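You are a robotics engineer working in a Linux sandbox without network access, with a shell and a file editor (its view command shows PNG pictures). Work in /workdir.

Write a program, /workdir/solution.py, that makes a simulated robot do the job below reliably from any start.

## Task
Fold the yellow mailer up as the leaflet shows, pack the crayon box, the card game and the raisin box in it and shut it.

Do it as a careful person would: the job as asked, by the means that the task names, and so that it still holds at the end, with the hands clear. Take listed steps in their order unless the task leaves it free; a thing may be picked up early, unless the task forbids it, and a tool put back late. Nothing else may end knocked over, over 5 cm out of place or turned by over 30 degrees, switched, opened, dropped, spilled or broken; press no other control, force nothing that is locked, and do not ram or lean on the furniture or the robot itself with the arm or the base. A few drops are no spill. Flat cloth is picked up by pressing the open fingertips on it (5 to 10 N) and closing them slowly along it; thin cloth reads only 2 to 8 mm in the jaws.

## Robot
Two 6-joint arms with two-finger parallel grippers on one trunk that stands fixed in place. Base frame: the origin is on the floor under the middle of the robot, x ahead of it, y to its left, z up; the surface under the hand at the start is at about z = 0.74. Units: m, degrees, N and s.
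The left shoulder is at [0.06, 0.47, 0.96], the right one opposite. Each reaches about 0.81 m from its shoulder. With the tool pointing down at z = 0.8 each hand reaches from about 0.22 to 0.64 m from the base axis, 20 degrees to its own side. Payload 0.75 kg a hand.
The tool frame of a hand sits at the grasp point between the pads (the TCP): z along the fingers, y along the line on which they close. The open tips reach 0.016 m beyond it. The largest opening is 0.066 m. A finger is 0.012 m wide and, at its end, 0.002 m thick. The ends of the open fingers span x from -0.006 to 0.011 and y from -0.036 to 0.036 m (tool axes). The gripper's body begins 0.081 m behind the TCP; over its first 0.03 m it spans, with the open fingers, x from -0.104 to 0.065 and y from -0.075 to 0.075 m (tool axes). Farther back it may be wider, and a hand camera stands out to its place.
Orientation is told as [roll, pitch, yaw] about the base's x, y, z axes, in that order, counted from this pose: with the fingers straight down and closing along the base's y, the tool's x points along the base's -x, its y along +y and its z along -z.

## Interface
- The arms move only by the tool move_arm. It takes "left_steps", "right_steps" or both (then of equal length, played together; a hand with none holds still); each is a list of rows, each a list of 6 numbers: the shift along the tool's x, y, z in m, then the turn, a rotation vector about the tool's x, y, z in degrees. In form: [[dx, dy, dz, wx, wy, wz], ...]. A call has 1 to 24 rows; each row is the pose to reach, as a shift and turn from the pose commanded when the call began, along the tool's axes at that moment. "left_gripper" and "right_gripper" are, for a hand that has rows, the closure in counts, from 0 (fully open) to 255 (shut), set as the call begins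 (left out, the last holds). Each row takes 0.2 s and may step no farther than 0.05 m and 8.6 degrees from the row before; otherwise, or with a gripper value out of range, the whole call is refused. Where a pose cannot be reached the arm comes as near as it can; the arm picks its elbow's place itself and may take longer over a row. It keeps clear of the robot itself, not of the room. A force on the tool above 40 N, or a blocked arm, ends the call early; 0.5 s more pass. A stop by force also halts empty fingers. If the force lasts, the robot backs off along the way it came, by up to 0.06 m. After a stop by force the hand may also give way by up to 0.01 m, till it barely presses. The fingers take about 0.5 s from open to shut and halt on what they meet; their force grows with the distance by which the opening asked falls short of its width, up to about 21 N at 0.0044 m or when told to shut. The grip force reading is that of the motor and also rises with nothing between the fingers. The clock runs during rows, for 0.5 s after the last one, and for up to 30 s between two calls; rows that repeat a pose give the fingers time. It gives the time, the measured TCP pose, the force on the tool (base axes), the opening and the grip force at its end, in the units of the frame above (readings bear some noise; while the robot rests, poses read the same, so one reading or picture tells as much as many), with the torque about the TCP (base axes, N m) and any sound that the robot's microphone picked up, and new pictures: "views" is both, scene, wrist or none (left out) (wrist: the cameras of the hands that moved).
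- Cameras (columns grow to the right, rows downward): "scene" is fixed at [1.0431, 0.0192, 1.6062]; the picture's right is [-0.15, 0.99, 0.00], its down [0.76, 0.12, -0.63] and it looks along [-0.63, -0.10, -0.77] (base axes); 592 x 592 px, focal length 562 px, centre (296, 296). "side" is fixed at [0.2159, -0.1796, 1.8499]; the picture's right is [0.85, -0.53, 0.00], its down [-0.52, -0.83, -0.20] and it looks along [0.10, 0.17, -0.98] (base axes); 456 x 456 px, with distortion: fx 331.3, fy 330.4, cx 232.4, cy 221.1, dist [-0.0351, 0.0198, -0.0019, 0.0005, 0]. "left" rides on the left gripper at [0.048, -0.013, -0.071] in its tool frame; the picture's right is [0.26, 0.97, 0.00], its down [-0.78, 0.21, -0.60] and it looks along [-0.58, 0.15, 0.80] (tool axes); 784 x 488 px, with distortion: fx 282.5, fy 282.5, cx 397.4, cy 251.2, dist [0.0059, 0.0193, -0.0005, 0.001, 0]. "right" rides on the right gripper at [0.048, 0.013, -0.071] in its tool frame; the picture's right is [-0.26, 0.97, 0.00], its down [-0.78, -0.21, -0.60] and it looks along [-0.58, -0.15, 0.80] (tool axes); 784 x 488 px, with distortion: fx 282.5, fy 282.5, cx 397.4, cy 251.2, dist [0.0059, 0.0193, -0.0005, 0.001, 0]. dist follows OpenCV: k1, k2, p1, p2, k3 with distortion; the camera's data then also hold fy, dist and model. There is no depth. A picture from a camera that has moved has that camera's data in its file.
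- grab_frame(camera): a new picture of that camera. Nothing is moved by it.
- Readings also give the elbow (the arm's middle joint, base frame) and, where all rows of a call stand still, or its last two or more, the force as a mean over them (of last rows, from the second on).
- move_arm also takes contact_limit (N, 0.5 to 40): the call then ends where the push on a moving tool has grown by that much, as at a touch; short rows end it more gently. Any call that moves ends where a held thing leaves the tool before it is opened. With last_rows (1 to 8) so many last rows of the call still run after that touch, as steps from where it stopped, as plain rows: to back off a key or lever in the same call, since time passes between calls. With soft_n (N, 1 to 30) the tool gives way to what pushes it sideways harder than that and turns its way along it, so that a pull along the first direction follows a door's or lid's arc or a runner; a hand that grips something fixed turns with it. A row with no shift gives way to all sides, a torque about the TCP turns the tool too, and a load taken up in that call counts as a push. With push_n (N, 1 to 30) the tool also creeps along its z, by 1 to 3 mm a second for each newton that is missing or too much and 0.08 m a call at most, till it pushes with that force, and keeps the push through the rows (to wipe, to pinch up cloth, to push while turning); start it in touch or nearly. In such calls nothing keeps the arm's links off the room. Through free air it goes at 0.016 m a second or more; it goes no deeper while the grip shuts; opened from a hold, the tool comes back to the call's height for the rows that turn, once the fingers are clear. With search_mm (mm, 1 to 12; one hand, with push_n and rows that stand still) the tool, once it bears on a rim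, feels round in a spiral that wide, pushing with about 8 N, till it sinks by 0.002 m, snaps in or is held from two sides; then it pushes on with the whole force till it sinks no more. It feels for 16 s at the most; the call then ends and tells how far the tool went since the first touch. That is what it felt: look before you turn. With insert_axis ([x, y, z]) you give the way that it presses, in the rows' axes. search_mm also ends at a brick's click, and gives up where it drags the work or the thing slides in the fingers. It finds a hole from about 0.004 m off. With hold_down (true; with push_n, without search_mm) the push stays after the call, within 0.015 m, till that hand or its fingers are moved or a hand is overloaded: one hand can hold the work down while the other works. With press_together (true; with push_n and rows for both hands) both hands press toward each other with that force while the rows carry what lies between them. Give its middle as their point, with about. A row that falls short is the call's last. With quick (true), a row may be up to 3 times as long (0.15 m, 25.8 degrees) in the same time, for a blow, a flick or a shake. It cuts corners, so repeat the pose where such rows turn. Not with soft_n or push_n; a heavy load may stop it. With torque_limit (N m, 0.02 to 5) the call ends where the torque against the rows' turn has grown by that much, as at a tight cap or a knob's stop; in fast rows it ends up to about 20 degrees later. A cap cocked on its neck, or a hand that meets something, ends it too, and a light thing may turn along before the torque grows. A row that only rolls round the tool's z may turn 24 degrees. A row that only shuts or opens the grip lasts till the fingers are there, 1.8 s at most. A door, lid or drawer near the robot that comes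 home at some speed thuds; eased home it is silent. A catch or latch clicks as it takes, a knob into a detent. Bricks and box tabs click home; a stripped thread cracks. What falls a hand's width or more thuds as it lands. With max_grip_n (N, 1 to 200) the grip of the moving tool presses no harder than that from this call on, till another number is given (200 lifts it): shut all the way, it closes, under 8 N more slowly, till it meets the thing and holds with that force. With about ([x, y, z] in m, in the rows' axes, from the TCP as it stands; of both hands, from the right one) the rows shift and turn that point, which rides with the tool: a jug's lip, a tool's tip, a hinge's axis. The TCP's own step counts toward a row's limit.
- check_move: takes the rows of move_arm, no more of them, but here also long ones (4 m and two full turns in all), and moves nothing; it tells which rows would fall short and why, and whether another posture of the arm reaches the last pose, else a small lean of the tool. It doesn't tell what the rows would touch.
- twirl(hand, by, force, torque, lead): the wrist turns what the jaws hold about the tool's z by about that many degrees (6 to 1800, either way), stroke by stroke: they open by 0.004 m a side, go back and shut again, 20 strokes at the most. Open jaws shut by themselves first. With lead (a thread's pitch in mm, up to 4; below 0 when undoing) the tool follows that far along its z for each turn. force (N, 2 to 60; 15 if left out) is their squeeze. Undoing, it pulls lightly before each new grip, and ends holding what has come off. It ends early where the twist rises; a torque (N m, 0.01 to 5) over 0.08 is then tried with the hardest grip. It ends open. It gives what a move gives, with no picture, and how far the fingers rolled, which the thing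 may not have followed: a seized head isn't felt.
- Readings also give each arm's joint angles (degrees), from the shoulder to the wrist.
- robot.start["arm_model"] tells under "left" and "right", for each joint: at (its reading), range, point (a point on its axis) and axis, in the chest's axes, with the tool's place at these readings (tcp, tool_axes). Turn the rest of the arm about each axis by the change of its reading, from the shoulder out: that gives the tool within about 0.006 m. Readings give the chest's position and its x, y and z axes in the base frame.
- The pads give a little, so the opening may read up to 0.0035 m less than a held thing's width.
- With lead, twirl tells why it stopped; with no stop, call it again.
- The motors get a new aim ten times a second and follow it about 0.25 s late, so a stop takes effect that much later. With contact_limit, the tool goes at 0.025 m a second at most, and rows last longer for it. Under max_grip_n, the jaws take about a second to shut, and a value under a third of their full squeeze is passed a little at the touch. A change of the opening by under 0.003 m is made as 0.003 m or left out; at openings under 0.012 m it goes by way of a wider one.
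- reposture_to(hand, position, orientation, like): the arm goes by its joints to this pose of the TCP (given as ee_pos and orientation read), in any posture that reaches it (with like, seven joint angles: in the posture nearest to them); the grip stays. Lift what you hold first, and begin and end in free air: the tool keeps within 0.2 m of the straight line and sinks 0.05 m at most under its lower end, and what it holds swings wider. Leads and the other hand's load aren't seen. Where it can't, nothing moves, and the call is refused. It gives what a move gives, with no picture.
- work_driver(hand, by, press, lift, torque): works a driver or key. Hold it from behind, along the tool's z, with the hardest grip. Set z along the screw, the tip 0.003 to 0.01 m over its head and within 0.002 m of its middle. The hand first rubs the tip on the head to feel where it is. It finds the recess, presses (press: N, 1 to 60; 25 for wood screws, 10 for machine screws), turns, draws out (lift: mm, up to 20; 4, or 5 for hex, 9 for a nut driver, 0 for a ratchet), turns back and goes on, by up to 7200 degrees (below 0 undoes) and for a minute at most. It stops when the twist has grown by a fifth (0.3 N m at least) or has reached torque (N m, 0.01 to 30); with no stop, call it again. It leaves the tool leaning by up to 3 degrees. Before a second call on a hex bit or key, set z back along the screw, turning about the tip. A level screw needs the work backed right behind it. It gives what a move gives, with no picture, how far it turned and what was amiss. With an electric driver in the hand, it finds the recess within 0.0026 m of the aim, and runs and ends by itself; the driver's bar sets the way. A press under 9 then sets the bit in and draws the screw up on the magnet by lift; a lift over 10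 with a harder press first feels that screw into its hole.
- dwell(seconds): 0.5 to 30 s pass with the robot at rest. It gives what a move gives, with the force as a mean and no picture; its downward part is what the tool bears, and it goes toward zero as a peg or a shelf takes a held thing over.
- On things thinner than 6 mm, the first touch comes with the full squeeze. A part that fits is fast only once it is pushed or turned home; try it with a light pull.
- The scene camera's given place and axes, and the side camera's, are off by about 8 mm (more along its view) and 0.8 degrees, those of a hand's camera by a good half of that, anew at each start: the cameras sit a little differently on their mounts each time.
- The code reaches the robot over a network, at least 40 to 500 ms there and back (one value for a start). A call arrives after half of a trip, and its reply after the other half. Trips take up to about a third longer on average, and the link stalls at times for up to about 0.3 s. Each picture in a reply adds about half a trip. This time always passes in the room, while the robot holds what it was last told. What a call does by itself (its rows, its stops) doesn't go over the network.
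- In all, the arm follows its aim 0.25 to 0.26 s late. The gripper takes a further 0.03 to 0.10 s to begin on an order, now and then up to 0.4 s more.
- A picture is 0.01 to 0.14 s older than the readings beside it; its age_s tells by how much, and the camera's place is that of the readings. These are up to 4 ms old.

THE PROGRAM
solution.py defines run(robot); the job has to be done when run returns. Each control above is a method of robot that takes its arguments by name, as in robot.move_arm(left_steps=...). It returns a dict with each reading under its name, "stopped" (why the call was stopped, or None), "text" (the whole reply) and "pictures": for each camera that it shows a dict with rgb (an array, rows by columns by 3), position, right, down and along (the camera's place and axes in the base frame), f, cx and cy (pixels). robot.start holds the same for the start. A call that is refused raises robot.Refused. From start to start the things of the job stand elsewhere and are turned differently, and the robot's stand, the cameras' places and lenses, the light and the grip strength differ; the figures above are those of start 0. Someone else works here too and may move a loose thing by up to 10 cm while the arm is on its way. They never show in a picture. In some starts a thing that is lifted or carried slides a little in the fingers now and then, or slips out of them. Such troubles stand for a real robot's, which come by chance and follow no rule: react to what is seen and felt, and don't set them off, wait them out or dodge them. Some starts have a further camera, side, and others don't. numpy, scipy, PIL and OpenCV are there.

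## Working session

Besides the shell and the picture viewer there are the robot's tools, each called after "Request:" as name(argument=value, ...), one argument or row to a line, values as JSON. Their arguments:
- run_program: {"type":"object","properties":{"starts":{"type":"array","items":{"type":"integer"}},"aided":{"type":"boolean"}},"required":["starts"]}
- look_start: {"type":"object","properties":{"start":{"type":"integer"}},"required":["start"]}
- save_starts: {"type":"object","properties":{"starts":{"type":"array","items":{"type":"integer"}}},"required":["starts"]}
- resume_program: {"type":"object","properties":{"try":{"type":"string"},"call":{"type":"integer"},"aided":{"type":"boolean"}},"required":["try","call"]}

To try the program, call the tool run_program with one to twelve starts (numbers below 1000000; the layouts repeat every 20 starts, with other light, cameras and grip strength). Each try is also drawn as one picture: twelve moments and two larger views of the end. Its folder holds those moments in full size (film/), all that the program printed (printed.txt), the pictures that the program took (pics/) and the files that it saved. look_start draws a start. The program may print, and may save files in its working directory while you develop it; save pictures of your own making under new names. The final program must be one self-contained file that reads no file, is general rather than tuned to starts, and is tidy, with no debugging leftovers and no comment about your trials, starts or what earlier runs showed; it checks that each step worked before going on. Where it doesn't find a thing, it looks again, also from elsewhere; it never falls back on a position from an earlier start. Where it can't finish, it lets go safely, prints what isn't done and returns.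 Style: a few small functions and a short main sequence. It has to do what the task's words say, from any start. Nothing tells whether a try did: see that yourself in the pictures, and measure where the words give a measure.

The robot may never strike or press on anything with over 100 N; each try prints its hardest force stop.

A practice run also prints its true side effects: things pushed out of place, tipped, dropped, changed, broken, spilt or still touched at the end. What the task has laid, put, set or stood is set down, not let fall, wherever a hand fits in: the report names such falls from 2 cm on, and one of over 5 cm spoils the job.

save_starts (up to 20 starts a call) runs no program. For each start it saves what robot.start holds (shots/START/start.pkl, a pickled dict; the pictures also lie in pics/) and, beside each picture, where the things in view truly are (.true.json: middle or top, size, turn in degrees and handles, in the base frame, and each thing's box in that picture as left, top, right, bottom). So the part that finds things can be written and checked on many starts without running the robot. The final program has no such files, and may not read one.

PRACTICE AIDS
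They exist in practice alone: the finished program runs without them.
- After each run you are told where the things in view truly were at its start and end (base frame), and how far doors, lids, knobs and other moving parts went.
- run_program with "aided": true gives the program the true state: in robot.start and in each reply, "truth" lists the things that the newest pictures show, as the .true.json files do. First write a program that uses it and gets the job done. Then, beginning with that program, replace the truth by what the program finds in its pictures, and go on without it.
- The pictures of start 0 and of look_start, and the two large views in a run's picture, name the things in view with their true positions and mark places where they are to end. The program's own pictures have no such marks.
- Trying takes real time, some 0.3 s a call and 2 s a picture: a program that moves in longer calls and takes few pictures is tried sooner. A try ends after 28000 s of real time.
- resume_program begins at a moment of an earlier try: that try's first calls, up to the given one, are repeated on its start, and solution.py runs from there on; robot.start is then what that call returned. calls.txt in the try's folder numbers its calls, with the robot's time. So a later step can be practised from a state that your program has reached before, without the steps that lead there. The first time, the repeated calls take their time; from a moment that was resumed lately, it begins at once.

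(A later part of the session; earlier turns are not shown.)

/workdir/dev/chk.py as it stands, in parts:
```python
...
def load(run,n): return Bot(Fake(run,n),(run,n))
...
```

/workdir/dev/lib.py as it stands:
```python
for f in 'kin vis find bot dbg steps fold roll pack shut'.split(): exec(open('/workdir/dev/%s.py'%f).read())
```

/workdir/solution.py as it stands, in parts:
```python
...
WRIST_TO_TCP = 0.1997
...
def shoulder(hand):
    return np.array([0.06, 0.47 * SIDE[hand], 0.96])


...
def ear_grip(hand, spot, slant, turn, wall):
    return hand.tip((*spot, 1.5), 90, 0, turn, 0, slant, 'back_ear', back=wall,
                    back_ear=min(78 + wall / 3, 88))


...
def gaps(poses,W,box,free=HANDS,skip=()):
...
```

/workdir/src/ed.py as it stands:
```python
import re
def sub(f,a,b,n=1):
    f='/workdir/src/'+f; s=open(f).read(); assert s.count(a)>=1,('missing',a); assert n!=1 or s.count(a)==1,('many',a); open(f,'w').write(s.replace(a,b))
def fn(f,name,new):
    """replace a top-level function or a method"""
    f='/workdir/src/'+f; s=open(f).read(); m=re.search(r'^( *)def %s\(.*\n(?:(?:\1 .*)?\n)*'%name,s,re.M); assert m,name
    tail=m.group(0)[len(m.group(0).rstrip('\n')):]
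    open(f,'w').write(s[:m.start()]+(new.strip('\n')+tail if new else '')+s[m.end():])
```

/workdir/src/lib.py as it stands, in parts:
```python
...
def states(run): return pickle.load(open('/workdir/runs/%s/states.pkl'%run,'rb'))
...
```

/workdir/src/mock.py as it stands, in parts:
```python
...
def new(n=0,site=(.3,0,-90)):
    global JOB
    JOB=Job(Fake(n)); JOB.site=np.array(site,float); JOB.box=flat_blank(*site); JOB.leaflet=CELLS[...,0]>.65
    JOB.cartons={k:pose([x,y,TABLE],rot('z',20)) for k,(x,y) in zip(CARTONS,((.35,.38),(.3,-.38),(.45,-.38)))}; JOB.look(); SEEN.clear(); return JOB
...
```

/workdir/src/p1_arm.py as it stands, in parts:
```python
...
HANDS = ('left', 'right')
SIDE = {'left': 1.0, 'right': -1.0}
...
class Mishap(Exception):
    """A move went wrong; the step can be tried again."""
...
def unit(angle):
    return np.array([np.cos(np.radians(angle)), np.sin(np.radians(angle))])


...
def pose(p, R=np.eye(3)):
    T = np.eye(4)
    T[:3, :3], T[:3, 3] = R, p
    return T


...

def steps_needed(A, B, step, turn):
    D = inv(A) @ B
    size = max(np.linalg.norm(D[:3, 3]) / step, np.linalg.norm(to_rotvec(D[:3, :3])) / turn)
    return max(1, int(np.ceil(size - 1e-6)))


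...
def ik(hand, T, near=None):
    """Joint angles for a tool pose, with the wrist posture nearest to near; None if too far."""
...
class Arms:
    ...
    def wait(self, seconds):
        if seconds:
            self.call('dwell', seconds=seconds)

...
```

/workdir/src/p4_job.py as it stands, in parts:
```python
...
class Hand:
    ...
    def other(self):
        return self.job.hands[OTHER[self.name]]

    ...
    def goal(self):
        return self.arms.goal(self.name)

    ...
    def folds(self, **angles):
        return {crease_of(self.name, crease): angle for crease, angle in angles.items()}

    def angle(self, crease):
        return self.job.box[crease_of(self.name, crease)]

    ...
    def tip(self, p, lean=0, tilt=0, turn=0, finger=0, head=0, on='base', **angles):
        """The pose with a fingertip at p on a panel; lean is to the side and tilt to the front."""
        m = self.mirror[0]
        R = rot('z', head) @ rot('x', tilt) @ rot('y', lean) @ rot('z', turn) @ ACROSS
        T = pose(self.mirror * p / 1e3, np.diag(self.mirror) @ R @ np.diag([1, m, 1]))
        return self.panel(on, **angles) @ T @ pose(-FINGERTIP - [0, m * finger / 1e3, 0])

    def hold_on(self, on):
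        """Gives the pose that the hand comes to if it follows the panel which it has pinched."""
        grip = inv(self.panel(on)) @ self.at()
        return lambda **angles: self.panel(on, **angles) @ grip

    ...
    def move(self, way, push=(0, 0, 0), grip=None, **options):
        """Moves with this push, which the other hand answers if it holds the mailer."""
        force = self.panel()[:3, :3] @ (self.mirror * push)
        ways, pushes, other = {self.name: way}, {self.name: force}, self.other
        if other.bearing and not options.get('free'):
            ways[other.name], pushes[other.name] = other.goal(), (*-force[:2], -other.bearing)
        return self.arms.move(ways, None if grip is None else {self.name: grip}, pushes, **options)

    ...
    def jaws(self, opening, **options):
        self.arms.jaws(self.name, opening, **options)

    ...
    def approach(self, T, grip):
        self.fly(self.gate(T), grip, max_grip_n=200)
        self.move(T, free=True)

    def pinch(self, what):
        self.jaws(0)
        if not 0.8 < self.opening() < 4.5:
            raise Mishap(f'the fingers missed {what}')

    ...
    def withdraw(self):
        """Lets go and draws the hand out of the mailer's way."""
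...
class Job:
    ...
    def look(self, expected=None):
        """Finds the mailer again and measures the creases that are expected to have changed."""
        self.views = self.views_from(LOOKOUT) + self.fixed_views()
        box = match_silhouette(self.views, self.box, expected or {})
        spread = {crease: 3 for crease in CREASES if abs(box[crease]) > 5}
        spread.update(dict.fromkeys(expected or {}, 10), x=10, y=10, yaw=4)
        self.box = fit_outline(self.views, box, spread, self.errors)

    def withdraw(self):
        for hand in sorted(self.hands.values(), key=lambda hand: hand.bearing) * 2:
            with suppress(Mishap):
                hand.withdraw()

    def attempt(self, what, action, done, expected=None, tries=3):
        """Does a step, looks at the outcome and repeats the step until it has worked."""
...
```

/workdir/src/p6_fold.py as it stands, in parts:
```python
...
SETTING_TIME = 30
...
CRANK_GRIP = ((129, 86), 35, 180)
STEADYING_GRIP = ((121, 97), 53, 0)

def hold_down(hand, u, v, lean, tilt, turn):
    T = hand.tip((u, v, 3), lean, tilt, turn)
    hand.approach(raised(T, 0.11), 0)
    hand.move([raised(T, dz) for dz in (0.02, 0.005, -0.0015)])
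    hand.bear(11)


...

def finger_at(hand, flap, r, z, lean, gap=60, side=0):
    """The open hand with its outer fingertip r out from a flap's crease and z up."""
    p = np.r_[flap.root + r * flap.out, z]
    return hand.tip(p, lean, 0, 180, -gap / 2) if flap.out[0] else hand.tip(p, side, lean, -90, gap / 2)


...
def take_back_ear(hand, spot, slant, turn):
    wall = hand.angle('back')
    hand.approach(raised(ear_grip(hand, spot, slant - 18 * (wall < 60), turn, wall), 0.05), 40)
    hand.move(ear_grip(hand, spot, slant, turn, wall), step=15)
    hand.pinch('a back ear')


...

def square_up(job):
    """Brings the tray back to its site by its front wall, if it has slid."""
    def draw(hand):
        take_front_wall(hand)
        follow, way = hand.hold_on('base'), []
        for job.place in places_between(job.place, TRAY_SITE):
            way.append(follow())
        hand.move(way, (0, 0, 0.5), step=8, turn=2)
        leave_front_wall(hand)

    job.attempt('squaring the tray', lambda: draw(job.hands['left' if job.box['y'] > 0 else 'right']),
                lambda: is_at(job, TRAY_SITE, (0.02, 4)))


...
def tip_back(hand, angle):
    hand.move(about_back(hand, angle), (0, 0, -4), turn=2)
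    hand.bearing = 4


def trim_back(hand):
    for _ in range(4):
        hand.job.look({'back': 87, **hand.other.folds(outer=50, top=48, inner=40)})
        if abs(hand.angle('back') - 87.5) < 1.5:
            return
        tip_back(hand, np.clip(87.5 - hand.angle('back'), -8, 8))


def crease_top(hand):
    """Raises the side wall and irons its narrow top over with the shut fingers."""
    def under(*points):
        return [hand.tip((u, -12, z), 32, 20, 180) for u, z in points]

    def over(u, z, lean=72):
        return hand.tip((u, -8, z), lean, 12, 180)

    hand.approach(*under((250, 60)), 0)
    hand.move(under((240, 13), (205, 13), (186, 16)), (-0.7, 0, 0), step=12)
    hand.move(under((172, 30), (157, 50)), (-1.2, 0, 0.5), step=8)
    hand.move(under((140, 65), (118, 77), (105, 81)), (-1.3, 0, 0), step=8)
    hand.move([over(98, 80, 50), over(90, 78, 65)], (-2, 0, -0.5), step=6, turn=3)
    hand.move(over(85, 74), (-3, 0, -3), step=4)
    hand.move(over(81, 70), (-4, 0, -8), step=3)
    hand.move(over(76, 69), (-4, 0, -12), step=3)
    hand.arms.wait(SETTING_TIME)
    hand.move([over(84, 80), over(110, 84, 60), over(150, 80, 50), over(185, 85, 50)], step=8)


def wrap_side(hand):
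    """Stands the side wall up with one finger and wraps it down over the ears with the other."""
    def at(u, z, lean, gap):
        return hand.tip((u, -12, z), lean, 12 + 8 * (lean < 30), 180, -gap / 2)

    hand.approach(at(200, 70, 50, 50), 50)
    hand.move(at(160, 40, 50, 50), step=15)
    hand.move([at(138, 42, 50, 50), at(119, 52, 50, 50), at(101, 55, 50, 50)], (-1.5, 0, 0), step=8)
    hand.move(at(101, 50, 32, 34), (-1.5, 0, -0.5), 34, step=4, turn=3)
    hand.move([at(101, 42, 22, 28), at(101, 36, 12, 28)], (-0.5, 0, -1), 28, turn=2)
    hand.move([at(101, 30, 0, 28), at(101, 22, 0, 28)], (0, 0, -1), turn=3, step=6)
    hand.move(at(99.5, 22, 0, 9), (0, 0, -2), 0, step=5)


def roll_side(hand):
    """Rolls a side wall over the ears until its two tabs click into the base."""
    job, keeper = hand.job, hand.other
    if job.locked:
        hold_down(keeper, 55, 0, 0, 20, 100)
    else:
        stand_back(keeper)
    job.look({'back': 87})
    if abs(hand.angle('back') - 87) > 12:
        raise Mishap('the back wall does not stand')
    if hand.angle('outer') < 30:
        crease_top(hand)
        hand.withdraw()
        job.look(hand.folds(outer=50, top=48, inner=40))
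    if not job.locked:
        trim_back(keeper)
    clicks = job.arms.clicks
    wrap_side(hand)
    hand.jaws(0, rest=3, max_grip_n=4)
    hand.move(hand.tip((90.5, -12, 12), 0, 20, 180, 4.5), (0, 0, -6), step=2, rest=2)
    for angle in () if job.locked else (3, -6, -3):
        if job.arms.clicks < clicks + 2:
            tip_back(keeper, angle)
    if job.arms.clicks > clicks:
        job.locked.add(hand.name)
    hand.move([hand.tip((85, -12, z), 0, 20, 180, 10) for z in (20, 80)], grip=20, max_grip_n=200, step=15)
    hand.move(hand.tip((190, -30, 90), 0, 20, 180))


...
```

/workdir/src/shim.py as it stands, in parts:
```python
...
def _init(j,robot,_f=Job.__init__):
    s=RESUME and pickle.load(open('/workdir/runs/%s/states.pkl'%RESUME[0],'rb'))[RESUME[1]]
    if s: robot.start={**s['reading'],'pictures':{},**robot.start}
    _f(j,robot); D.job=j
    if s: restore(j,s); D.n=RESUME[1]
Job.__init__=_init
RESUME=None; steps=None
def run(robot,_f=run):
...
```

```bash
cd /workdir/src; ./tr 076_20 182 222; echo; ./tr 076_5 195 242; echo; ./tr 076_0 248 262
```

```text
182 look back=45(46) lid=1(-0) LBE=90(87) RBE=91(87) @402,-2,-90.1 (406,-3,-90)
182 folding the right front_ear t=468
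183 approach:1 l[6,8,11]w0.0 | front=1 
186 hold_down:3 l[-4,2,4]
187 bear:1 l[1,0,0] | @405,-2,-90 
190 pry:7 r[-2,1,3]
191 pry:8 l[1,0,0] r[-2,0,3]
192 pry:10 l[-1,-1,0] r[-1,0,0] | RFE=0 
193 pry:13 l[0,-1,0] r[-5,-1,0] | back=45 RFE=10 @406,1,-91 
194 pry:13 l[0,-1,0] r[-5,-1,1] | front=0 RFE=22 
195 pry:13 l[0,-1,0] r[-11,-5,5] | RFE=43 
196 pry:14 l[0,-2,-1] r[-2,0,2] | RFE=18 
197 withdraw:10 l[0,-2,-1] r[-2,0,3] | @406,2,-91 
198 withdraw:10 l[-2,1,1] | @405,3,-91 
202 look back=44(45) RFE=18(18) @402,4,-91.2 (405,3,-91)
202 folding the front t=515
206 hold_down:3 l[-4,2,5]
207 bear:1 l[3,0,-1] | @405,5,-91 
210 pry:7 r[-2,1,1]
211 pry:8 l[3,0,-1] r[0,0,3] | @405,6,-91 
212 pry:10 l[3,-1,-1] r[0,0,1] | RFE=17 @404,6,-91 
213 pry:13 l[4,-2,-1] r[0,0,-1] | front=7 RFE=26 
214 pry:13 l[3,-2,-1] r[0,1,-1] | front=15 RFE=38 @403,6,-90 
215 pry:14 l[3,-2,-1] r[-1,-1,2] | front=0 RFE=17 
217 withdraw:10 l[-2,1,0] | @403,7,-90 
221 look front=-0(0) back=44(45) RFE=18(17) @400,8,-90.7 (403,7,-90)
221 folding the front t=559

195 look front=3(4) back=44(44) RFE=23(22) @394,11,-89.8 (396,8,-90)
195 folding the front t=492
199 hold_down:3 l[-3,1,3] | @397,8,-90 
200 bear:1 l[1,0,0] | @396,9,-90 
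203 pry:7 r[-2,1,4]
204 pry:8 l[1,0,-1] r[0,2,3]
205 pry:10 l[3,-4,0] r[-1,-2,0] | @393,11,-90 
206 pry:13 l[3,-4,0] r[0,0,-3] | front=14 @394,11,-89 
207 pry:13 l[3,-5,0] r[2,0,-6] | front=25 @394,11,-88 
208 pry:13 l[3,-5,0] r[2,0,-5] | front=38 @394,10,-88 
209 pry:13 l[3,-5,0] r[3,-4,-7] | front=47 
210 pry:14 l[3,-5,-1] r[0,0,0] | front=20 
212 withdraw:10 l[-3,2,0] | @393,13,-88 
216 look front=18(20) back=44(44) @391,15,-88.2 (393,13,-88)
216 folding the front t=539
220 hold_down:3 l[-3,0,5]
221 bear:1 l[3,-1,-2] | @393,14,-88 
222 approach:1 r[-1,2,-3]w59.8 | @392,14,-88 
224 swing:9 l[4,-1,-2] r[-3,3,2]
225 swing:10 l[4,-1,-2] r[0,1,1]
226 swing:14 l[4,-2,-2] r[-2,4,2]w60.5 | front=51 
227 swing:14 l[5,-3,-3] r[-3,2,0]w31.0 | front=74 @392,15,-88 
228 swing:14 l[5,-3,-3] r[-3,-1,0]w31.2 | front=96 @391,15,-88 
229 fold_front:9 l[5,-3,-1] r[-4,-5,0] | front=104 LO=1 RO=-3 RT=2 @392,15,-88,t1 
230 fold_front:9 l[5,-2,1] r[-7,-9,3] | front=113 LO=2 RFE=21 RO=-7 RT=6 @392,15,-88,t2 
231 fold_front:9 l[6,-3,-2] r[-2,-3,-1] | front=131 LFE=-1 LO=0 RFE=0 RO=-0 RT=1 @395,15,-86 
232 fold_front:9 l[7,-2,-2] r[-3,-4,4] | front=133 @396,16,-85 
233 fold_front:9 l[8,-1,-2] r[-4,-3,9] | front=135 @397,18,-82 
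234 fold_front:9 l[9,0,-2] r[-5,-5,15] | front=136 LFE=-2 RFE=-1 @397,19,-82 
234 STOP fold_front:9 stopped in row 3 (right hand): the force on the tool passed its limit at 40 N (the readings are from after the stop); the commanded pose is now the 
234 MISHAP stopped in row 3 (right hand): the force on the tool passed its limit at 40 N (the readings are from after the stop); the commanded pose is now the measured on
235 withdraw:10 l[1,0,0] r[-4,3,6] | front=76 LFE=-1 RFE=9 @398,19,-82 
236 withdraw:10 l[-4,2,3] | @398,20,-82 
237 renew_command:4 l[-3,1,3]
238 renew_command:4 r[-2,4,6]
242 look front=78(76) back=43(44) LFE=-2(-1) RFE=0(9) @395,22,-81.5 (398,20,-82)
242 folding the front t=592

249 swing:9 l[1,-1,0] r[-2,2,2]
250 swing:10 l[1,-1,0] r[-2,1,2]
251 swing:14 l[2,-1,0] r[-3,2,2]w60.9 | front=49 @397,14,-87 
252 swing:14 l[3,-3,0] r[-3,2,-2]w30.9 | front=74 @396,15,-86 
253 swing:14 l[3,-3,0] r[-3,-3,0]w30.9 | front=94 
254 fold_front:9 l[3,-2,1] r[-4,-3,0] | front=106 LO=1 RFE=21 RO=-4 RT=3 @396,15,-86,t1 
255 fold_front:9 l[3,-2,2] r[-6,-9,3] | front=113 LO=2 RFE=20 RO=-7 RT=6 @396,15,-86,t2 
256 fold_front:9 l[4,-2,0] r[-3,-3,-1] | front=134 LFE=-1 LO=1 RFE=0 RO=-0 RT=1 @398,15,-85 
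257 fold_front:9 l[6,-1,-1] r[-4,-4,3] | front=136 LFE=-3 LO=0 RFE=-2 @399,17,-84 
258 fold_front:9 l[7,0,-1] r[-5,-5,9] | front=137 LFE=-4 RFE=-3 @400,18,-83 
259 fold_front:9 l[7,1,0] r[-5,-7,14] | front=138 LFE=-7 RFE=-7 
259 STOP fold_front:9 stopped in row 2 (right hand): the force on the tool passed its limit at 40 N (the readings are from after the stop); the commanded pose is now the 
259 MISHAP stopped in row 2 (right hand): the force on the tool passed its limit at 40 N (the readings are from after the stop); the commanded pose is now the measured on
260 withdraw:10 l[0,0,0] r[-4,0,6] | front=77 LFE=-1 RFE=4 @401,19,-83 
261 withdraw:10 l[-5,0,4] | @400,19,-83 
```

```bash
cd /workdir/src; ./tr 076_0 404 466 190 | grep -v -E 'withdraw|approach|renew|MISHAP'; echo; ./tr 076_5 432 476 190| grep -v -E 'approach|renew|MISHAP'; echo; ./tr 076_12 502 542 190| grep -v -E 'withdraw|approach|renew|MISHAP'; echo; ./tr 076_13 490 500 190| grep -v -E 'withdraw|approach|renew|MISHAP'
```

```text
404 release:2 l[2,-5,-6]w30.0
405 release:3 l[-1,0,1]
410 take_back_ear:3 l[1,2,3]
411 pinch:1 l[1,1,2]w2.1 | LBE=87 
412 bear:1 l[0,-1,0] | LBE=88 @400,-1,-90 
413 release:2 r[0,-4,-2]w30.0
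414 release:3 l[0,-1,0] r[-1,1,2]
416 tip_back:1 l[0,-1,0] | back=86 @401,0,-89 
417 look:2 r[16,-13,-52] | back=87 
420 look front=89(88) back=85(87) @398,2,-89.9 (401,0,-89)
423 crease_top:9 l[20,17,-1] r[19,13,-3] | back=88 LBE=98 RT=2 RI=15 @417,26,-91 
424 crease_top:10 l[11,7,-4] r[-4,0,3] | back=92 LBE=97 RO=15 RT=16 RI=57 @406,18,-94 
425 crease_top:11 l[6,3,-3] r[-4,2,4] | LBE=99 LT=4 RBE=89 RW=-2 RO=63 RT=15 RI=53 @396,16,-98 
426 crease_top:12 l[5,2,-3] r[-6,-1,6] | LBE=100 RW=-3 RO=73 RT=17 RI=61 @395,15,-98 
427 crease_top:13 l[1,0,-3] r[-8,-6,3] | RO=78 RT=19 RI=79 @391,13,-99 
428 crease_top:14 l[1,0,-3] r[-8,-5,7] | LBE=101 RFE=89 RW=-2 RO=81 RT=22 RI=73 
429 crease_top:15 l[0,1,-3] r[-6,-5,2] | LBE=102 RW=-1 RO=77 RT=92 RI=13 @391,12,-99 
430 crease_top:16 | RFE=88 RO=76 RT=97 RI=4 @391,12,-100 
431 crease_top:17 l[2,1,-4] r[-4,0,1] | lid=-1 LBE=98 RO=41 RT=58 RI=27 
435 look front=92(88) back=90(92) LBE=90(98) RO=40(41) RT=50(58) RI=32(27) @386,14,-100.1 (391,12,-100)
438 look front=92(88) back=90(92) LBE=90(98) RO=40(41) RT=51(58) RI=31(27) @386,14,-100.2 (391,12,-100)
439 tip_back:1 l[2,-2,-4] | back=90 @390,12,-99 
442 look front=92(88) back=88(90) RO=40(41) RT=45(58) RI=23(27) @385,14,-99.6 (390,12,-99)
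445 wrap_side:6 l[2,-2,-4] r[0,0,3]
446 wrap_side:7 l[2,-2,-4] r[-1,-3,4] | LBE=99 RFE=89 RBE=90 RO=89 @390,13,-99 
447 wrap_side:8 l[2,-2,-4] r[-2,-2,4]w33.6 | LBE=103 RFE=90 RBE=91 RO=87 RT=64 RI=28 @383,18,-104 
448 wrap_side:9 l[2,-2,-4] r[-4,-2,4]w27.9 | RBE=90 RO=89 RT=95 RI=48 
449 wrap_side:10 l[2,-2,-4] r[-5,-1,7] | LBE=102 RT=98 RI=57 @384,17,-103 
450 wrap_side:11 l[1,-4,-4] r[-7,-2,7]w20.7 | LBE=101 RFE=89 RT=93 RI=70 @382,16,-103 
451 roll_side:18 r[-7,-2,7]w21.3
452 roll_side:19 l[1,-4,-4] r[-8,-3,8] | @382,15,-103 
453 tip_back:1 l[0,-3,-3] | LBE=102 
454 tip_back:1 l[1,-5,-3] | back=84 LBE=100 RBE=89 RT=91 RI=72 @381,15,-102 
455 tip_back:1 l[-1,-7,-4] | RI=73 @381,14,-102 
456 roll_side:25 l[0,-7,-4] r[-1,1,-1]w19.8 | LBE=97 RFE=90 RT=73 RI=100 @386,9,-98 
456 STOP roll_side:25 stopped in row 5 (right hand): the held thing left the tool; the commanded pose is now the measured one []
466 look front=91(88) back=46(47) RO=50(51) RT=47(51) RI=97(54) @382,10,-98.4 (385,9,-98)
466 locking the right wall t=1197

433 look front=76(84) back=86(86) RI=18(10) @400,2,-89.4 (402,-1,-90)
436 crease_top:9 l[20,15,-1] r[19,12,-1] | LBE=96 RO=-0 RI=12 @417,24,-91 
437 crease_top:10 l[11,6,-4] r[-5,0,4] | back=91 LO=0 RO=16 RT=23 RI=50 @405,17,-95 
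438 crease_top:11 l[7,3,-4] r[-5,-1,4] | LBE=98 RO=67 RT=17 RI=37 @397,16,-98 
439 crease_top:12 l[5,3,-4] r[-8,-4,7] | LBE=99 RBE=89 RW=-1 RO=81 RI=36 @396,15,-99 
440 crease_top:13 l[4,2,-4] r[-8,-5,4] | RFE=90 RBE=90 RW=-3 RO=90 RT=19 @395,14,-99 
441 crease_top:14 l[3,1,-4] r[-7,-6,3] | LBE=100 RW=-2 RT=51 RI=33 @394,13,-99 
442 crease_top:15 l[2,2,-4] r[-4,-5,3] | RT=66 RI=22 
443 crease_top:16 | RT=72 RI=18 
444 crease_top:17 l[3,-1,-4] r[-2,1,4] | back=92 LBE=95 LO=1 RW=-1 RO=51 RT=42 RI=25 @395,9,-97 
445 withdraw:10 l[3,-1,-4] r[-1,1,4] | lid=-1 
448 look front=86(84) back=91(92) RO=49(51) RT=50(42) RI=14(25) @391,11,-96.8 (395,9,-97)
451 look front=87(84) back=91(92) RO=49(51) RT=41(42) RI=25(25) @391,11,-96.8 (395,9,-97)
452 tip_back:1 l[3,-3,-4] | back=88 @394,9,-97 
455 look front=86(84) back=88(88) RO=49(51) RT=44(42) RI=23(25) @391,11,-96.5 (394,9,-97)
458 wrap_side:6 l[3,-4,-4] r[0,2,0] | RT=47 RI=26 
459 wrap_side:7 l[1,-3,-4] r[-3,0,2] | LBE=98 LO=0 RO=90 RT=42 RI=25 @390,10,-99 
460 wrap_side:8 l[1,-3,-4] r[-5,-2,3]w33.9 | LBE=104 RO=88 RT=61 RI=32 @382,18,-105 
461 wrap_side:9 l[1,-3,-4] r[-5,1,6]w28.5 | LBE=103 RFE=89 RT=92 RI=50 
462 wrap_side:10 l[5,-3,-4] r[4,17,10] | LBE=98 RFE=90 RO=89 RI=71 @392,13,-99 
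463 wrap_side:11 l[2,-4,-4] r[-5,12,12]w15.4 | LO=1 RFE=89 RBE=89 RT=80 RI=88 @388,12,-100,t1 
464 roll_side:18 r[-4,11,11]w16.2 | RI=89 @388,12,-100 
465 roll_side:19 l[2,-5,-4] r[-4,12,20]
466 tip_back:1 l[2,-4,-4] | LBE=99 RBE=90 
467 tip_back:1 l[2,-4,-4] | LBE=98 RBE=89 RT=79 RI=90 
468 tip_back:1 l[2,-5,-4]
469 roll_side:25 l[-1,-7,-4] r[1,5,3]w20.3 | LBE=97 RO=56 RT=53 RI=53 @386,9,-100,t1 
470 roll_side:26 l[-1,-7,-4] r[1,5,4] | back=83 lid=-0 RO=51 RT=52 RI=52 @386,9,-99 
471 withdraw:10 l[-1,-7,-4] r[0,4,4] | @387,9,-99 
472 withdraw:9 l[1,-1,-3]w16.8 | back=47 LBE=93 LO=0 @389,8,-99,t24 
473 withdraw:10 l[0,1,-1] | front=83 
476 look front=95(83) back=22(47) LI=26(18) RO=102(51) RT=141(52) RI=139(52) @389,11,-98.8 (389,8,-99)
476 locking the right wall t=1307

503 look front=82(81) back=85(86) RFE=73(88) @398,-1,-88.9 (401,1,-89)
506 crease_top:9 l[17,13,-3] r[21,12,-1] | LBE=93 RO=-0 RI=20 @414,21,-91 
507 crease_top:10 l[11,4,-3] r[-2,0,4] | back=87 LBE=94 RO=15 RT=12 RI=59 @403,16,-93 
508 crease_top:11 l[9,3,-3] r[-1,0,4] | back=88 LBE=95 RO=54 RI=63 @399,16,-95 
509 crease_top:12 l[7,3,-3] r[-7,-4,5] | LBE=96 RO=67 RT=11 RI=75 @397,15,-96 
510 crease_top:13 l[4,0,-4] r[-6,-8,-1] | RO=66 RT=12 RI=97 @393,12,-97 
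511 crease_top:14 l[4,0,-4] r[-4,-8,4] | LBE=97 RO=68 RI=94 
512 crease_top:15 l[3,0,-3] r[-3,-8,2] | RFE=91 RO=66 RT=67 RI=42 
513 crease_top:16 | RO=64 RT=79 RI=33 
514 crease_top:17 l[4,-1,-4] r[-2,0,4] | LBE=95 RO=34 RT=46 RI=51 @392,12,-97 
516 look:2 r[0,-3,0] | RFE=85 
518 look front=84(81) back=88(88) RFE=73(85) RO=34(34) RT=52(46) RI=32(51) @388,11,-96.5 (392,12,-97)
521 look front=85(81) back=88(88) RFE=72(85) RO=35(34) RT=45(46) RI=44(51) @388,10,-96.4 (392,12,-97)
524 wrap_side:6 l[4,-2,-4] r[-1,1,0]
525 wrap_side:7 l[3,-2,-4] r[-3,-1,4] | LBE=97 RFE=89 RBE=89 RO=89 @390,12,-98 
526 wrap_side:8 l[2,-3,-4] r[-3,-3,3]w34.2 | LBE=101 RFE=90 RBE=91 RO=86 RT=47 RI=52 @383,17,-102 
527 wrap_side:9 l[2,-3,-4] r[-5,-3,3]w27.9 | RFE=89 RO=88 RT=67 RI=80 
528 wrap_side:10 l[2,-3,-4] r[-4,-3,3] | LBE=100 RO=89 RT=69 RI=91 @384,16,-102 
529 wrap_side:11 l[2,-4,-4] r[-4,-1,2]w8.4 | LBE=99 RFE=90 RBE=90 RO=90 RI=111 @384,15,-100 
530 roll_side:18 r[-4,-1,2]w9.3 | @384,15,-101 
531 roll_side:19 l[1,-5,-4] r[-3,-4,0] | front=82 LBE=98 @383,14,-100 
532 tip_back:1 l[0,-4,-4] | back=91 LBE=99 RT=70 RI=110 @383,13,-101 
533 tip_back:1 l[0,-6,-3] | back=85 LBE=98 @383,13,-100 
534 tip_back:1 l[0,-6,-4] | back=82 LBE=97 @383,12,-100 
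535 roll_side:25 l[0,-6,-4] r[-3,0,5]w19.8 | LBE=95 LO=1 RFE=89 RBE=89 RW=-2 RO=51 RT=46 RI=65 @387,9,-98 
536 roll_side:26 l[0,-6,-4] r[-3,0,3] | lid=-1 
542 look front=85(77) back=-7(43) RFE=73(89) RO=72(51) RT=-20(45) RI=-34(64) @394,13,-85.1 (374,3,-84)
542 locking the right wall t=1406

490 look front=82(80) back=86(87) @398,-5,-88.6 (402,-3,-89)
493 crease_top:9 l[16,14,0] r[20,11,-2] | LBE=94 RT=0 RI=19 @413,20,-91 
494 crease_top:10 l[11,9,-1] r[-3,0,5] | back=89 RO=14 RT=12 RI=59 @407,16,-94 
495 crease_top:11 l[6,4,-1] r[-3,0,5] | LBE=99 RO=52 RI=65 @393,17,-99 
496 crease_top:12 l[4,3,-2] r[-8,-5,5] | LBE=100 RO=63 RI=78 @391,16,-100 
497 crease_top:13 l[2,1,-2] r[-5,-11,-3] | RO=59 RI=103 @388,15,-101 
498 crease_top:14 l[1,1,-2] r[-4,-10,1] | LBE=101 RFE=91 RO=61 RI=102 @388,14,-101 
499 crease_top:15 l[1,1,-2] r[-4,-9,3] | RFE=94 RO=58 RT=36 RI=79 
499 STOP crease_top:15 stopped in row 3 (right hand): the force on the tool passed its limit at 42 N (the readings are from after the stop); the commanded pose is now the measured one []
```

```bash
cd /workdir/runs/076_start0; awk '$1>=414 && $1<=424' trace.txt | cut -c1-170; grep -E '^ *4(1[6-9]|2[0-4])\b' calls.txt | cut -c1-300; cd /workdir/src; cat > t.py <<'E'
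from lib import *
S=states('076_start0')
for n in sorted(S):
    if 414<=n<=426:
        s=S[n]
        for h in HANDS:
            a=s['arm'][h]; r=s['reading']
            q=np.delete(r[h+'_joint angles'],2)*[-SIDE[h],1,1,-SIDE[h],1,-SIDE[h]]
            print(n,h[0],'q',q,'q-cmd',q-ik(h,a['command'],q),'cmd-tgt',ik(h,a['command'],q)-a['target'],a['push'],r[h+'_contact_force'])
E
python t.py
```

```text
414 release:3<stand_back:7  l[0,-1,0] r[-1,1,2] |  
415 withdraw:10<stand_back:8  l[0,-1,0] r[-2,0,4] |  
416 tip_back:1<stand_back:9  l[0,-1,0] | back=86 @401,0,-89,t0 
417 look:2<roll_side:7  r[16,-13,-52] | back=87 
418 look:2<roll_side:7  r[1,-1,2] |  
420   look front=89(88) back=85(87) @398,2,-89.9 (401,0,-89)
421 approach:1<crease_top:8  r[1,0,-1]w0.0 |  
422 approach:2<crease_top:8  r[1,1,0] |  
423 crease_top:9<roll_side:11  l[20,17,-1] r[19,13,-3] | back=88 LBE=98 RT=2 RI=15 @417,26,-91,t0 
424 crease_top:10<roll_side:11  l[11,7,-4] r[-4,0,3] | back=92 LBE=97 RO=15 RT=16 RI=57 @406,18,-94,t0 
416 1069.6 s move_arm
417 1075.0 s move_arm
418 1076.8 s move_arm
419 1077.0 s grab_frame
420 1077.2 s grab_frame
421 1083.3 s move_arm
422 1084.5 s move_arm
423 1087.3 s move_arm
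424 1089.5 s move_arm
414 l q [-51.2  36.8  90.3  27.2  40.  107.4] q-cmd [-0.1 -0.  -0.4  0.7 -0.2  0.5] cmd-tgt [ 0.1  0.1  0.2 -1.2  0.5 -0.5] [-0. -0. -4.] [-0.2, -0.9, 7.7]
414 r q [ 63.9  29.7 105.4 -66.3  39.5 111.9] q-cmd [ 0.   2.  -0.1  0.2 -0.2  0.1] cmd-tgt [ 0.1 -2.  -0.2 -0.2  0.6 -0.3] [0. 0. 0.] [4.8, 8.5, -5.4]
415 l q [-51.2  36.8  90.3  27.2  40.  107.4] q-cmd [-0.1 -0.  -0.4  0.7 -0.2  0.5] cmd-tgt [ 0.1  0.1  0.2 -1.2  0.5 -0.5] [-0. -0. -4.] [0.6, -0.3, 8.3]
415 r q [ 70.8   8.9 132.3 -70.6  41.1 123.9] q-cmd [ 0.2  1.   0.1  0.5 -0.1 -0.3] cmd-tgt [ 0.1 -1.4 -0.3 -0.8  0.4  0.4] [0. 0. 0.] [2.8, 6.7, -3.1]
416 l q [-54.4  36.1  95.8  44.   36.6  89.1] q-cmd [ 0.3 -0.2 -0.5  0.3  0.3  0.7] cmd-tgt [-0.1  0.1  0.2 -1.5 -0.1 -0.5] [ 0.  0. -4.] [-0.4, -0.6, 8.9]
416 r q [ 70.9   8.9 132.3 -70.7  41.3 124.2] q-cmd [ 0.3  1.   0.1  0.4  0.1 -0. ] cmd-tgt [ 0.1 -1.4 -0.3 -0.8  0.4  0.4] [0. 0. 0.] [2.5, 6.7, -4.4]
420 l q [-54.4  36.1  95.8  43.9  36.6  89.1] q-cmd [ 0.3 -0.2 -0.5  0.2  0.3  0.7] cmd-tgt [-0.1  0.1  0.2 -1.5 -0.1 -0.5] [ 0.  0. -4.] [-0.6, 1.4, 8.7]
420 r q [  25.4  -18.1  129.8   41.7   56.6 -100.6] q-cmd [-0.1  1.   0.8 -0.7  0.2  0.1] cmd-tgt [-0.1 -1.  -0.9  1.   0.4 -0.2] [0. 0. 0.] [0.6, 0.7, -4.5]
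422 l q [-54.4  36.1  95.8  43.9  36.6  89.2] q-cmd [ 0.3 -0.2 -0.5  0.2  0.3  0.8] cmd-tgt [-0.1  0.1  0.2 -1.5 -0.1 -0.5] [ 0.  0. -4.] [-1.2, 1.6, 8.1]
422 r q [ 22.6  15.4 134.6  88.4  20.8 -68.9] q-cmd [-0.3 -0.3  0.5  0.4  0.2 -0.7] cmd-tgt [ 0.1  0.3 -0.5  0.1 -0.3 -0.6] [0. 0. 0.] [1.5, 0.4, 3.3]
423 l q [-51.6  36.1  95.9  43.9  36.9  87.6] q-cmd [ 3.4 -0.1 -0.3  0.2  0.9 -0.8] cmd-tgt [-0.4  0.1  0.1 -1.5 -0.4 -0.5] [ 0.  -0.7 -4. ] [3.1, 8.6, 11.6]
423 r q [ 30.5  27.2 127.6 110.3  16.4 -81.9] q-cmd [-3.7  0.5  1.3 -1.3 -1.1  1.2] cmd-tgt [ 0.7 -0.1 -1.6 -1.1  0.6  0.7] [-0.   0.7  0. ] [-6.8, -18.2, 7.7]
424 l q [-53.   36.4  96.2  44.5  36.4  87.6] q-cmd [ 2.2  0.2  0.   0.8  0.6 -0.8] cmd-tgt [-0.7  0.1  0.1 -1.5 -0.6 -0.5] [ 0.  -1.2 -4. ] [2.3, 3.5, 7.6]
424 r q [ 37.9  22.4 123.8  91.   13.3 -57.5] q-cmd [-0.7  1.7  0.8 -1.2 -0.1  0.8] cmd-tgt [ 0.9 -1.6 -1.5 -0.3  0.6  0.7] [-0.   1.2  0.5] [0.2, -2.5, 0.7]
425 l q [-53.7  36.4  96.2  44.5  36.3  87.7] q-cmd [ 1.5  0.2  0.   0.8  0.5 -0.7] cmd-tgt [-0.7  0.1  0.1 -1.5 -0.6 -0.5] [ 0.  -1.3 -4. ] [2.5, 1.9, 6.6]
425 r q [ 44.6  21.5 115.7  57.3  10.5 -17.6] q-cmd [-0.6  0.2  0.8  0.6 -0.2 -0.9] cmd-tgt [ 0.9 -0.3 -1.4 -0.4 -0.1  0.7] [-0.   1.3  0. ] [-5.4, -6.0, 3.5]
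426 l q [-53.7  36.4  96.   43.8  36.3  88.2] q-cmd [ 1.8  0.2 -0.1  0.1  0.8 -0.2] cmd-tgt [-1.   0.1  0.  -1.5 -0.8 -0.5] [ 0. -2. -4.] [-1.3, 8.5, 7.4]
426 r q [ 32.   35.  115.2 107.   50.4 -72.7] q-cmd [-0.6  0.   0.5 -0.6 -0.2  0.5] cmd-tgt [ 1.2 -0.1 -1.5 -0.2  0.7 -0.3] [-0.   2.  -0.5] [-4.7, -5.7, 7.3]
```

```bash
cd /workdir/src; cp p6_fold.py /workdir/dev/p6_076.py; cat > /tmp/ed2.py <<'E'
import sys; sys.path.insert(0,'/workdir/src')
from ed import *
fn('p6_fold.py','crease_top','''
def crease_top(hand):
    """Takes a side flap between the fingers, and bends its narrow top over their tips."""
    def scoop(u, z):
        return hand.tip((u, -14, z), 50, 0, 180, -25)

    def nip(outer, top, ahead):
        u, z = (163.4, 1.5) - ahead * unit(top)
        return hand.tip((u, -14, z), 90 - top, 0, 180, on='outer', outer=outer)

    hold_down(hand.other, 45, 0, 30, 0, 100)
    hand.approach(scoop(245, 50), 50)
    hand.move(scoop(243, 12), free=True)
    hand.move(scoop(240, 5))
    hand.move([scoop(190, 6), scoop(170, 8)], (-1.5, 0, 0), step=10)
    hand.move(scoop(161, 18), (-2, 0, 1), step=5)
    hand.move(nip(38, 2, 6), (-1, 0, 1.5), 0, rest=3)
    hand.pinch('the side flap')
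    for stage in ((28, 30, 3), (16, 60, 0), (6, 90, -1.5), (0, 108, -2), (0, 124, -3)):
        hand.move(nip(*stage), (0, 0, -4), step=5, turn=5)
    hand.arms.wait(SETTING_TIME)
    hand.move([nip(10, 80, -2), nip(40, 62, -2)], (-0.7, 0, 1.5), step=10)
    hand.move([nip(58, 55, -2), nip(72, 50, -2)], (-2, 0, 1), step=10)
    hand.move(nip(35, 62, -2), step=10)
    hand.jaws(20)
    hand.move(hand.goal() @ pose([0, 0, -0.085]))
''')
fn('p6_fold.py','wrap_side','''
def wrap_side(hand):
    """Stands the side wall up with one finger and wraps it down over the ears with the other."""
    def at(u, z, lean, gap=32):
        return hand.tip((u, -5, z), lean, 12, 180, -gap / 2)

    def under(a):
        return at(*(99.8, 1.5) + 54 * unit(a), 64 - 0.16 * a)

    start = hand.angle('outer') - 8
    hand.approach(at(205, 60, 60), 32)
    hand.move([at(185, 54 * unit(start)[1] + 8, 60), under(start)], step=15)
    hand.move([under(a) for a in np.linspace(start, 89, 5)], (-1.5, 0.4, 0), step=8)
    hand.move(at(101, 50, 32), (-1.5, 0.4, -0.5), step=4, turn=3)
    hand.move([at(101, 42, 22), at(101, 36, 12)], (-0.5, 0, -1), turn=2)
    hand.move([at(101, 30, 4), at(101, 22, 0)], (0, 0, -1), turn=3, step=6)
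    hand.move(at(101, 12, 0), (0, 0, -3), step=4)
    for gap in (24, 16, 0):
        hand.move(at(100, 12, 0, max(gap, 9)), (0, 0, -1), gap, step=4)
''')
sub('p6_fold.py',"""    if hand.angle('outer') < 30:
        crease_top(hand)
        hand.withdraw()
        job.look(hand.folds(outer=50, top=48, inner=40))
""","")
sub('p6_fold.py',"hand.job.look({'back': 87, **hand.other.folds(outer=50, top=48, inner=40)})","hand.job.look({'back': 87})")
sub('p6_fold.py',"hand.move(hand.tip((90.5, -12, 12), 0, 20, 180, 4.5), (0, 0, -6), step=2, rest=2)","hand.move(hand.tip((90.5, -5, 6), 0, 12, 180, 4.5), (0, 0, -6), step=2, rest=2)")
sub('p6_fold.py',"hand.move([hand.tip((85, -12, z), 0, 20, 180, 10) for z in (20, 80)], grip=20, max_grip_n=200, step=15)","hand.jaws(30, max_grip_n=200)\n    hand.move([hand.tip((95, -5, z), 0, 12, 180) for z in (20, 80)], step=15)")
sub('p6_fold.py',"""        square_up(job)
        job.attempt(f'locking""","""        square_up(job)
        job.attempt(f'creasing the {hand.name} wall', lambda: crease_top(hand),
                    lambda: hand.angle('top') + hand.angle('inner') >= 50,
                    hand.folds(outer=35, top=62, inner=10))
        job.attempt(f'locking""")
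E
python /tmp/ed2.py; python mock.py
```

```text
folding the front | pry<loosen_front<_attempt: hands=18
folding the front | swing<fold_front<_attempt: hands=13 | fold_front<_attempt: hands=13
folding the right front_ear | fold_front_ear<_attempt: hands=17
folding the left front_ear | fold_front_ear<_attempt: hands=17
creasing the right wall | withdraw<_attempt: l.tip~LFE=3
locking the right wall | approach<take_back_ear<crank_back: r.tip~RI=1 | withdraw<stand_back<roll_side: r.tip~RI=3
creasing the left wall | approach<hold_down<crease_top: r.rail~tuck=3 | withdraw<_attempt: r.tip~RI=1 r.tip~RT=1 r.rail~RW=1 r.rail~tuck=6
locking the left wall | wrap_side<roll_side<_attempt: hands=4 | roll_side<_attempt: hands=10
folding the lid | shut_lid<_attempt<close_up: l.jump=-31
[474, 1460.1999999999982]
```

```bash
cd /workdir/src; cat > t.py <<'E'
exec(open('mock.py').read().split("if __name__")[0]); np.set_printoptions(suppress=True,precision=0,linewidth=170)
j=new(0,(.4,0,-90)); h=j.hands['left']; j.box.update({'front':86,'left back_ear':88,'right back_ear':88,'left front_ear':88,'right front_ear':88})
for spot in ((121,97),(129,90)):
 for turn in (0,180):
  for slant in (35,44,53):
    out=[]
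    for a in (43,65,88):
        j.box['back']=a; T=ear_grip(h,spot,slant,turn,a); q=ik('left',T); far=np.linalg.norm(T[:3,3]-T[:3,2]*WRIST_TO_TCP-shoulder('left'))
        out.append('%.3f %s'%(far,q[3:] if q is not None else None))
    g=gaps({'left':T},{'left':3},j.box,['left'],('tip','fing'))
    print(spot,turn,slant,*out,{k:round(v) for k,v in g.items() if v<20})
E
python t.py; grep -n -A12 'def stand_back' ../runs/075_start16/solution.py; ./tr 075_16 381 398
```

```text
(121, 97) 0 35 0.527 [  5.  58. 134.] 0.462 [ 39.  37. 100.] 0.421 [87. 44. 48.] {'l.d405~front': 10}
(121, 97) 0 44 0.552 [ -2.  70. 140.] 0.482 [ 22.  43. 117.] 0.430 [72. 38. 64.] {}
(121, 97) 0 53 0.578 [ -7.  83. 143.] 0.505 [ 10.  52. 129.] 0.443 [52. 36. 85.] {}
(121, 97) 180 35 0.532 [  5.  59. -45.] 0.466 [ 38.  38. -78.] 0.422 [  86.   43. -130.] {'l.cam~front': 3}
(121, 97) 180 44 0.558 [ -2.  71. -40.] 0.487 [ 22.  44. -62.] 0.433 [  71.   38. -114.] {'l.cam~front': 1}
(121, 97) 180 53 0.584 [ -7.  85. -37.] 0.510 [ 10.  53. -50.] 0.447 [ 51.  36. -93.] {'l.d405~tuck': 1}
(129, 90) 0 35 0.519 [  5.  57. 133.] 0.455 [40. 37. 97.] 0.417 [88. 44. 46.] {'l.rail~front': 13}
(129, 90) 0 44 0.544 [ -2.  68. 139.] 0.475 [ 23.  42. 115.] 0.426 [73. 38. 62.] {}
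(129, 90) 0 53 0.569 [ -8.  81. 143.] 0.497 [ 10.  50. 127.] 0.439 [54. 36. 82.] {}
(129, 90) 180 35 0.525 [  5.  58. -46.] 0.460 [ 39.  37. -81.] 0.419 [  87.   44. -133.] {'l.cam~front': 3}
(129, 90) 180 44 0.550 [ -2.  69. -40.] 0.480 [ 22.  43. -64.] 0.428 [  72.   38. -116.] {'l.cam~front': 2}
(129, 90) 180 53 0.575 [ -7.  83. -37.] 0.503 [ 10.  51. -52.] 0.442 [ 53.  36. -96.] {'l.d405~tuck': 7}
1351:def stand_back(hand):
1352-    """Turns the back wall upright; this hand keeps hold of it."""
1353-    crank_back(hand.job, (119, 99), 53, 0, 86)
1354-    tip_back(hand, 0)
1355-    hand.other.release()
1356-    hand.other.withdraw()
1357-
1358-
1359-def tip_back(hand, angle):
1360-    hand.move(about_back(hand, angle), (0, 0, -4), turn=2)
1361-    hand.bearing = 4
1362-
1363-
381 look front=89(87) back=91(42) LBE=99(88) RBE=100(88) RO=3(0) RT=-28(19) RI=56(8) @422,10,-66.8 (423,11,-67)
381 locking the right wall t=1048
384 crank_back:16 l[-1,0,1]
385 pinch:1 l[-1,0,1]w1.7 | LBE=90 @421,12,-68 
387 approach:2 r[1,3,2] | @420,12,-68 
388 crank_back:16 r[0,1,3]
389 pinch:1 r[2,2,3]w2.0 | RBE=89 @421,12,-68 
390 crank:5 l[-2,4,5] r[3,6,7] | @425,12,-68,t1 
391 crank:5 l[0,-2,1] r[0,2,2] | LBE=91 LO=1 RBE=88 RO=1 @398,3,-91,t4 
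392 tip_back:1 l[0,-2,0]
393 release:2 r[2,-1,-2]w29.7 | @398,3,-91,t3 
394 release:3 l[0,-3,0] r[0,0,1] | @398,4,-91,t3 
396 look:3 r[0,-1,0] | @398,4,-91,t2 
398 look front=87(87) back=39(42) LBE=99(91) RBE=100(88) RT=-28(19) RI=56(8) @396,1,-90.7 (398,4,-91)
```

```bash
cd /workdir/src; cat > /tmp/ed2.py <<'E'
import sys; sys.path.insert(0,'/workdir/src')
from ed import *
fn('p6_fold.py','stand_back','''
def stand_back(hand):
    """Turns the back wall upright by an ear and keeps hold of it."""
    take_back_ear(hand, *STEADYING_GRIP)
    follow = hand.hold_on('back')
    for angle, force in ((58, 2), (72, 3), (87, 4)):
        hand.move(follow(back=angle), (0, 0, -force), turn=3)
    hand.bearing = 4
    for _ in range(4):
        hand.job.look({'back': 87})
        miss = 87 - hand.angle('back')
        if abs(miss) < 1.5:
            return
        tip_back(hand, np.clip(miss, -8, 8))
    raise Mishap('the back wall does not stand')
''')
fn('p6_fold.py','trim_back','')
sub('p6_fold.py',"""    job.look({'back': 87})
    if abs(hand.angle('back') - 87) > 12:
        raise Mishap('the back wall does not stand')
    if not job.locked:
        trim_back(keeper)
""","")
sub('p6_fold.py',"turn=2)\n    hand.bearing = 4\n","turn=2)\n")
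sub('p6_fold.py',"((121, 97), 53, 0)","((129, 90), 44, 0)")
sub('p6_fold.py',"slant - 18 * (wall < 60)","slant - 18")
sub('p6_fold.py',"hold_down(keeper, 55, 0, 0, 20, 100)","hold_tray(keeper)")
sub('p6_fold.py',"hold_down(hand.other, 45, 0, 30, 0, 100)","hold_tray(hand.other)")
sub('p6_fold.py',"def finger_at(","def hold_tray(hand):\n    hold_down(hand, 28, 5, 24, 18, 100)\n\n\ndef finger_at(")
E
python /tmp/ed2.py; python mock.py; python mock.py "(.29,.02,-86)" | tail -6
```

```text
folding the front | pry<loosen_front<_attempt: hands=18
folding the front | swing<fold_front<_attempt: hands=13 | fold_front<_attempt: hands=13
folding the right front_ear | fold_front_ear<_attempt: hands=17
folding the left front_ear | fold_front_ear<_attempt: hands=17
creasing the right wall | crease_top<_attempt: hands=5 | withdraw<_attempt: l.fing~LFE=4
creasing the left wall | approach<hold_down<hold_tray: r.rail~tuck=3 | crease_top<_attempt: hands=5 | withdraw<_attempt: r.fing~RT=2 r.fing~RI=5
locking the left wall | approach<hold_down<hold_tray: r.rail~tuck=3 | wrap_side<roll_side<_attempt: hands=15 | withdraw<_attempt: r.fing~RT=2 r.fing~RI=5
folding the lid | shut_lid<_attempt<close_up: l.jump=-31
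[460, 1421.5999999999985]
folding the left front_ear | fold_front_ear<_attempt: hands=17
creasing the right wall | crease_top<_attempt: hands=5 | withdraw<_attempt: l.fing~LFE=4
creasing the left wall | approach<hold_down<hold_tray: r.rail~tuck=3 | crease_top<_attempt: hands=5 | withdraw<_attempt: r.fing~RT=2 r.fing~RI=5
locking the left wall | approach<hold_down<hold_tray: r.rail~tuck=3 | wrap_side<roll_side<_attempt: hands=15 | withdraw<_attempt: r.fing~RT=2 r.fing~RI=5
folding the lid | shut_lid<_attempt<close_up: l.jump=-31
[460, 1421.3999999999985]
```

```bash
cd /workdir/src; python - <<'E'
from ed import *
sub('p6_fold.py',"hold_down(hand, 28, 5, 24, 18, 100)","hold_down(hand, 24, 0, 23, 18, 100)")
sub('p6_fold.py',"nip(72, 50, -2)","nip(70, 47, -2)")
E
python mock.py | tail -5
cat > e.py <<'E'
def pick(robot,table):
    t=robot.start['time_s']
    return min(table,key=lambda r:abs(pickle.load(open('/workdir/runs/%s/states.pkl'%r[0],'rb'))[r[1]]['reading']['time_s']-t))
def run(robot,_f=run):
    global RESUME
    RESUME=pick(robot,[('076_start0',392),('076_start12',475),('076_start13',462),('076_start5',405)]); _f(robot)
def steps(job):
    left,right=job.hands.values()
    for hand in (right, left):
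        square_up(job)
        job.attempt(f'creasing the {hand.name} wall', lambda: crease_top(hand),
                    lambda: hand.angle('top') + hand.angle('inner') >= 50,
                    hand.folds(outer=35, top=62, inner=10),tries=1)
        job.attempt(f'locking the {hand.name} wall', lambda: roll_side(hand), lambda: hand.name in job.locked,
                    hand.folds(back=90, outer=90, top=85, inner=95),tries=1)
E
python - <<'E'
from ed import *
s=open('e.py').read(); a,b=s.split("def steps")
sub('shim.py',"""    s=RESUME and pickle.load(open('/workdir/runs/%s/states.pkl'%RESUME[0],'rb'))[RESUME[1]]
""","""    S=[(pickle.load(open('/workdir/runs/%s/states.pkl'%r.replace('_','_start'),'rb'))[n],n) for r,n in RESUME]
    s,n=min(S,key=lambda s:abs(s[0]['reading']['time_s']-robot.start['time_s']),default=(None,0))
""")
sub('shim.py',"D.n=RESUME[1]","D.n=n"); sub('shim.py',"RESUME=None;","RESUME=[];")
open('e.py','w').write("RESUME=[('076_0',392),('076_12',475),('076_13',462),('076_5',405)]\ndef steps"+b)
E
./mk dbg e.py; grep -E '^39[0-2] ' ../runs/076_start0/calls.txt; python -c "
from lib import *
print(states('076_start0')[392]['reading']['time_s'])"
```

```text
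creasing the right wall | crease_top<_attempt: hands=10 | withdraw<_attempt: l.fing~LFE=7
creasing the left wall | approach<hold_down<hold_tray: r.rail~tuck=7 | crease_top<_attempt: hands=10 | withdraw<_attempt: r.fing~RI=2
locking the left wall | approach<hold_down<hold_tray: r.rail~tuck=7 | wrap_side<roll_side<_attempt: hands=10 | roll_side<_attempt: hands=16 | withdraw<_attempt: r.fing~RI=2
folding the lid | shut_lid<_attempt<close_up: l.jump=-31
[460, 1422.7999999999981]
390 1014.9 s move_arm
391 1015.2 s grab_frame
392 1015.4 s grab_frame
1014.9
```

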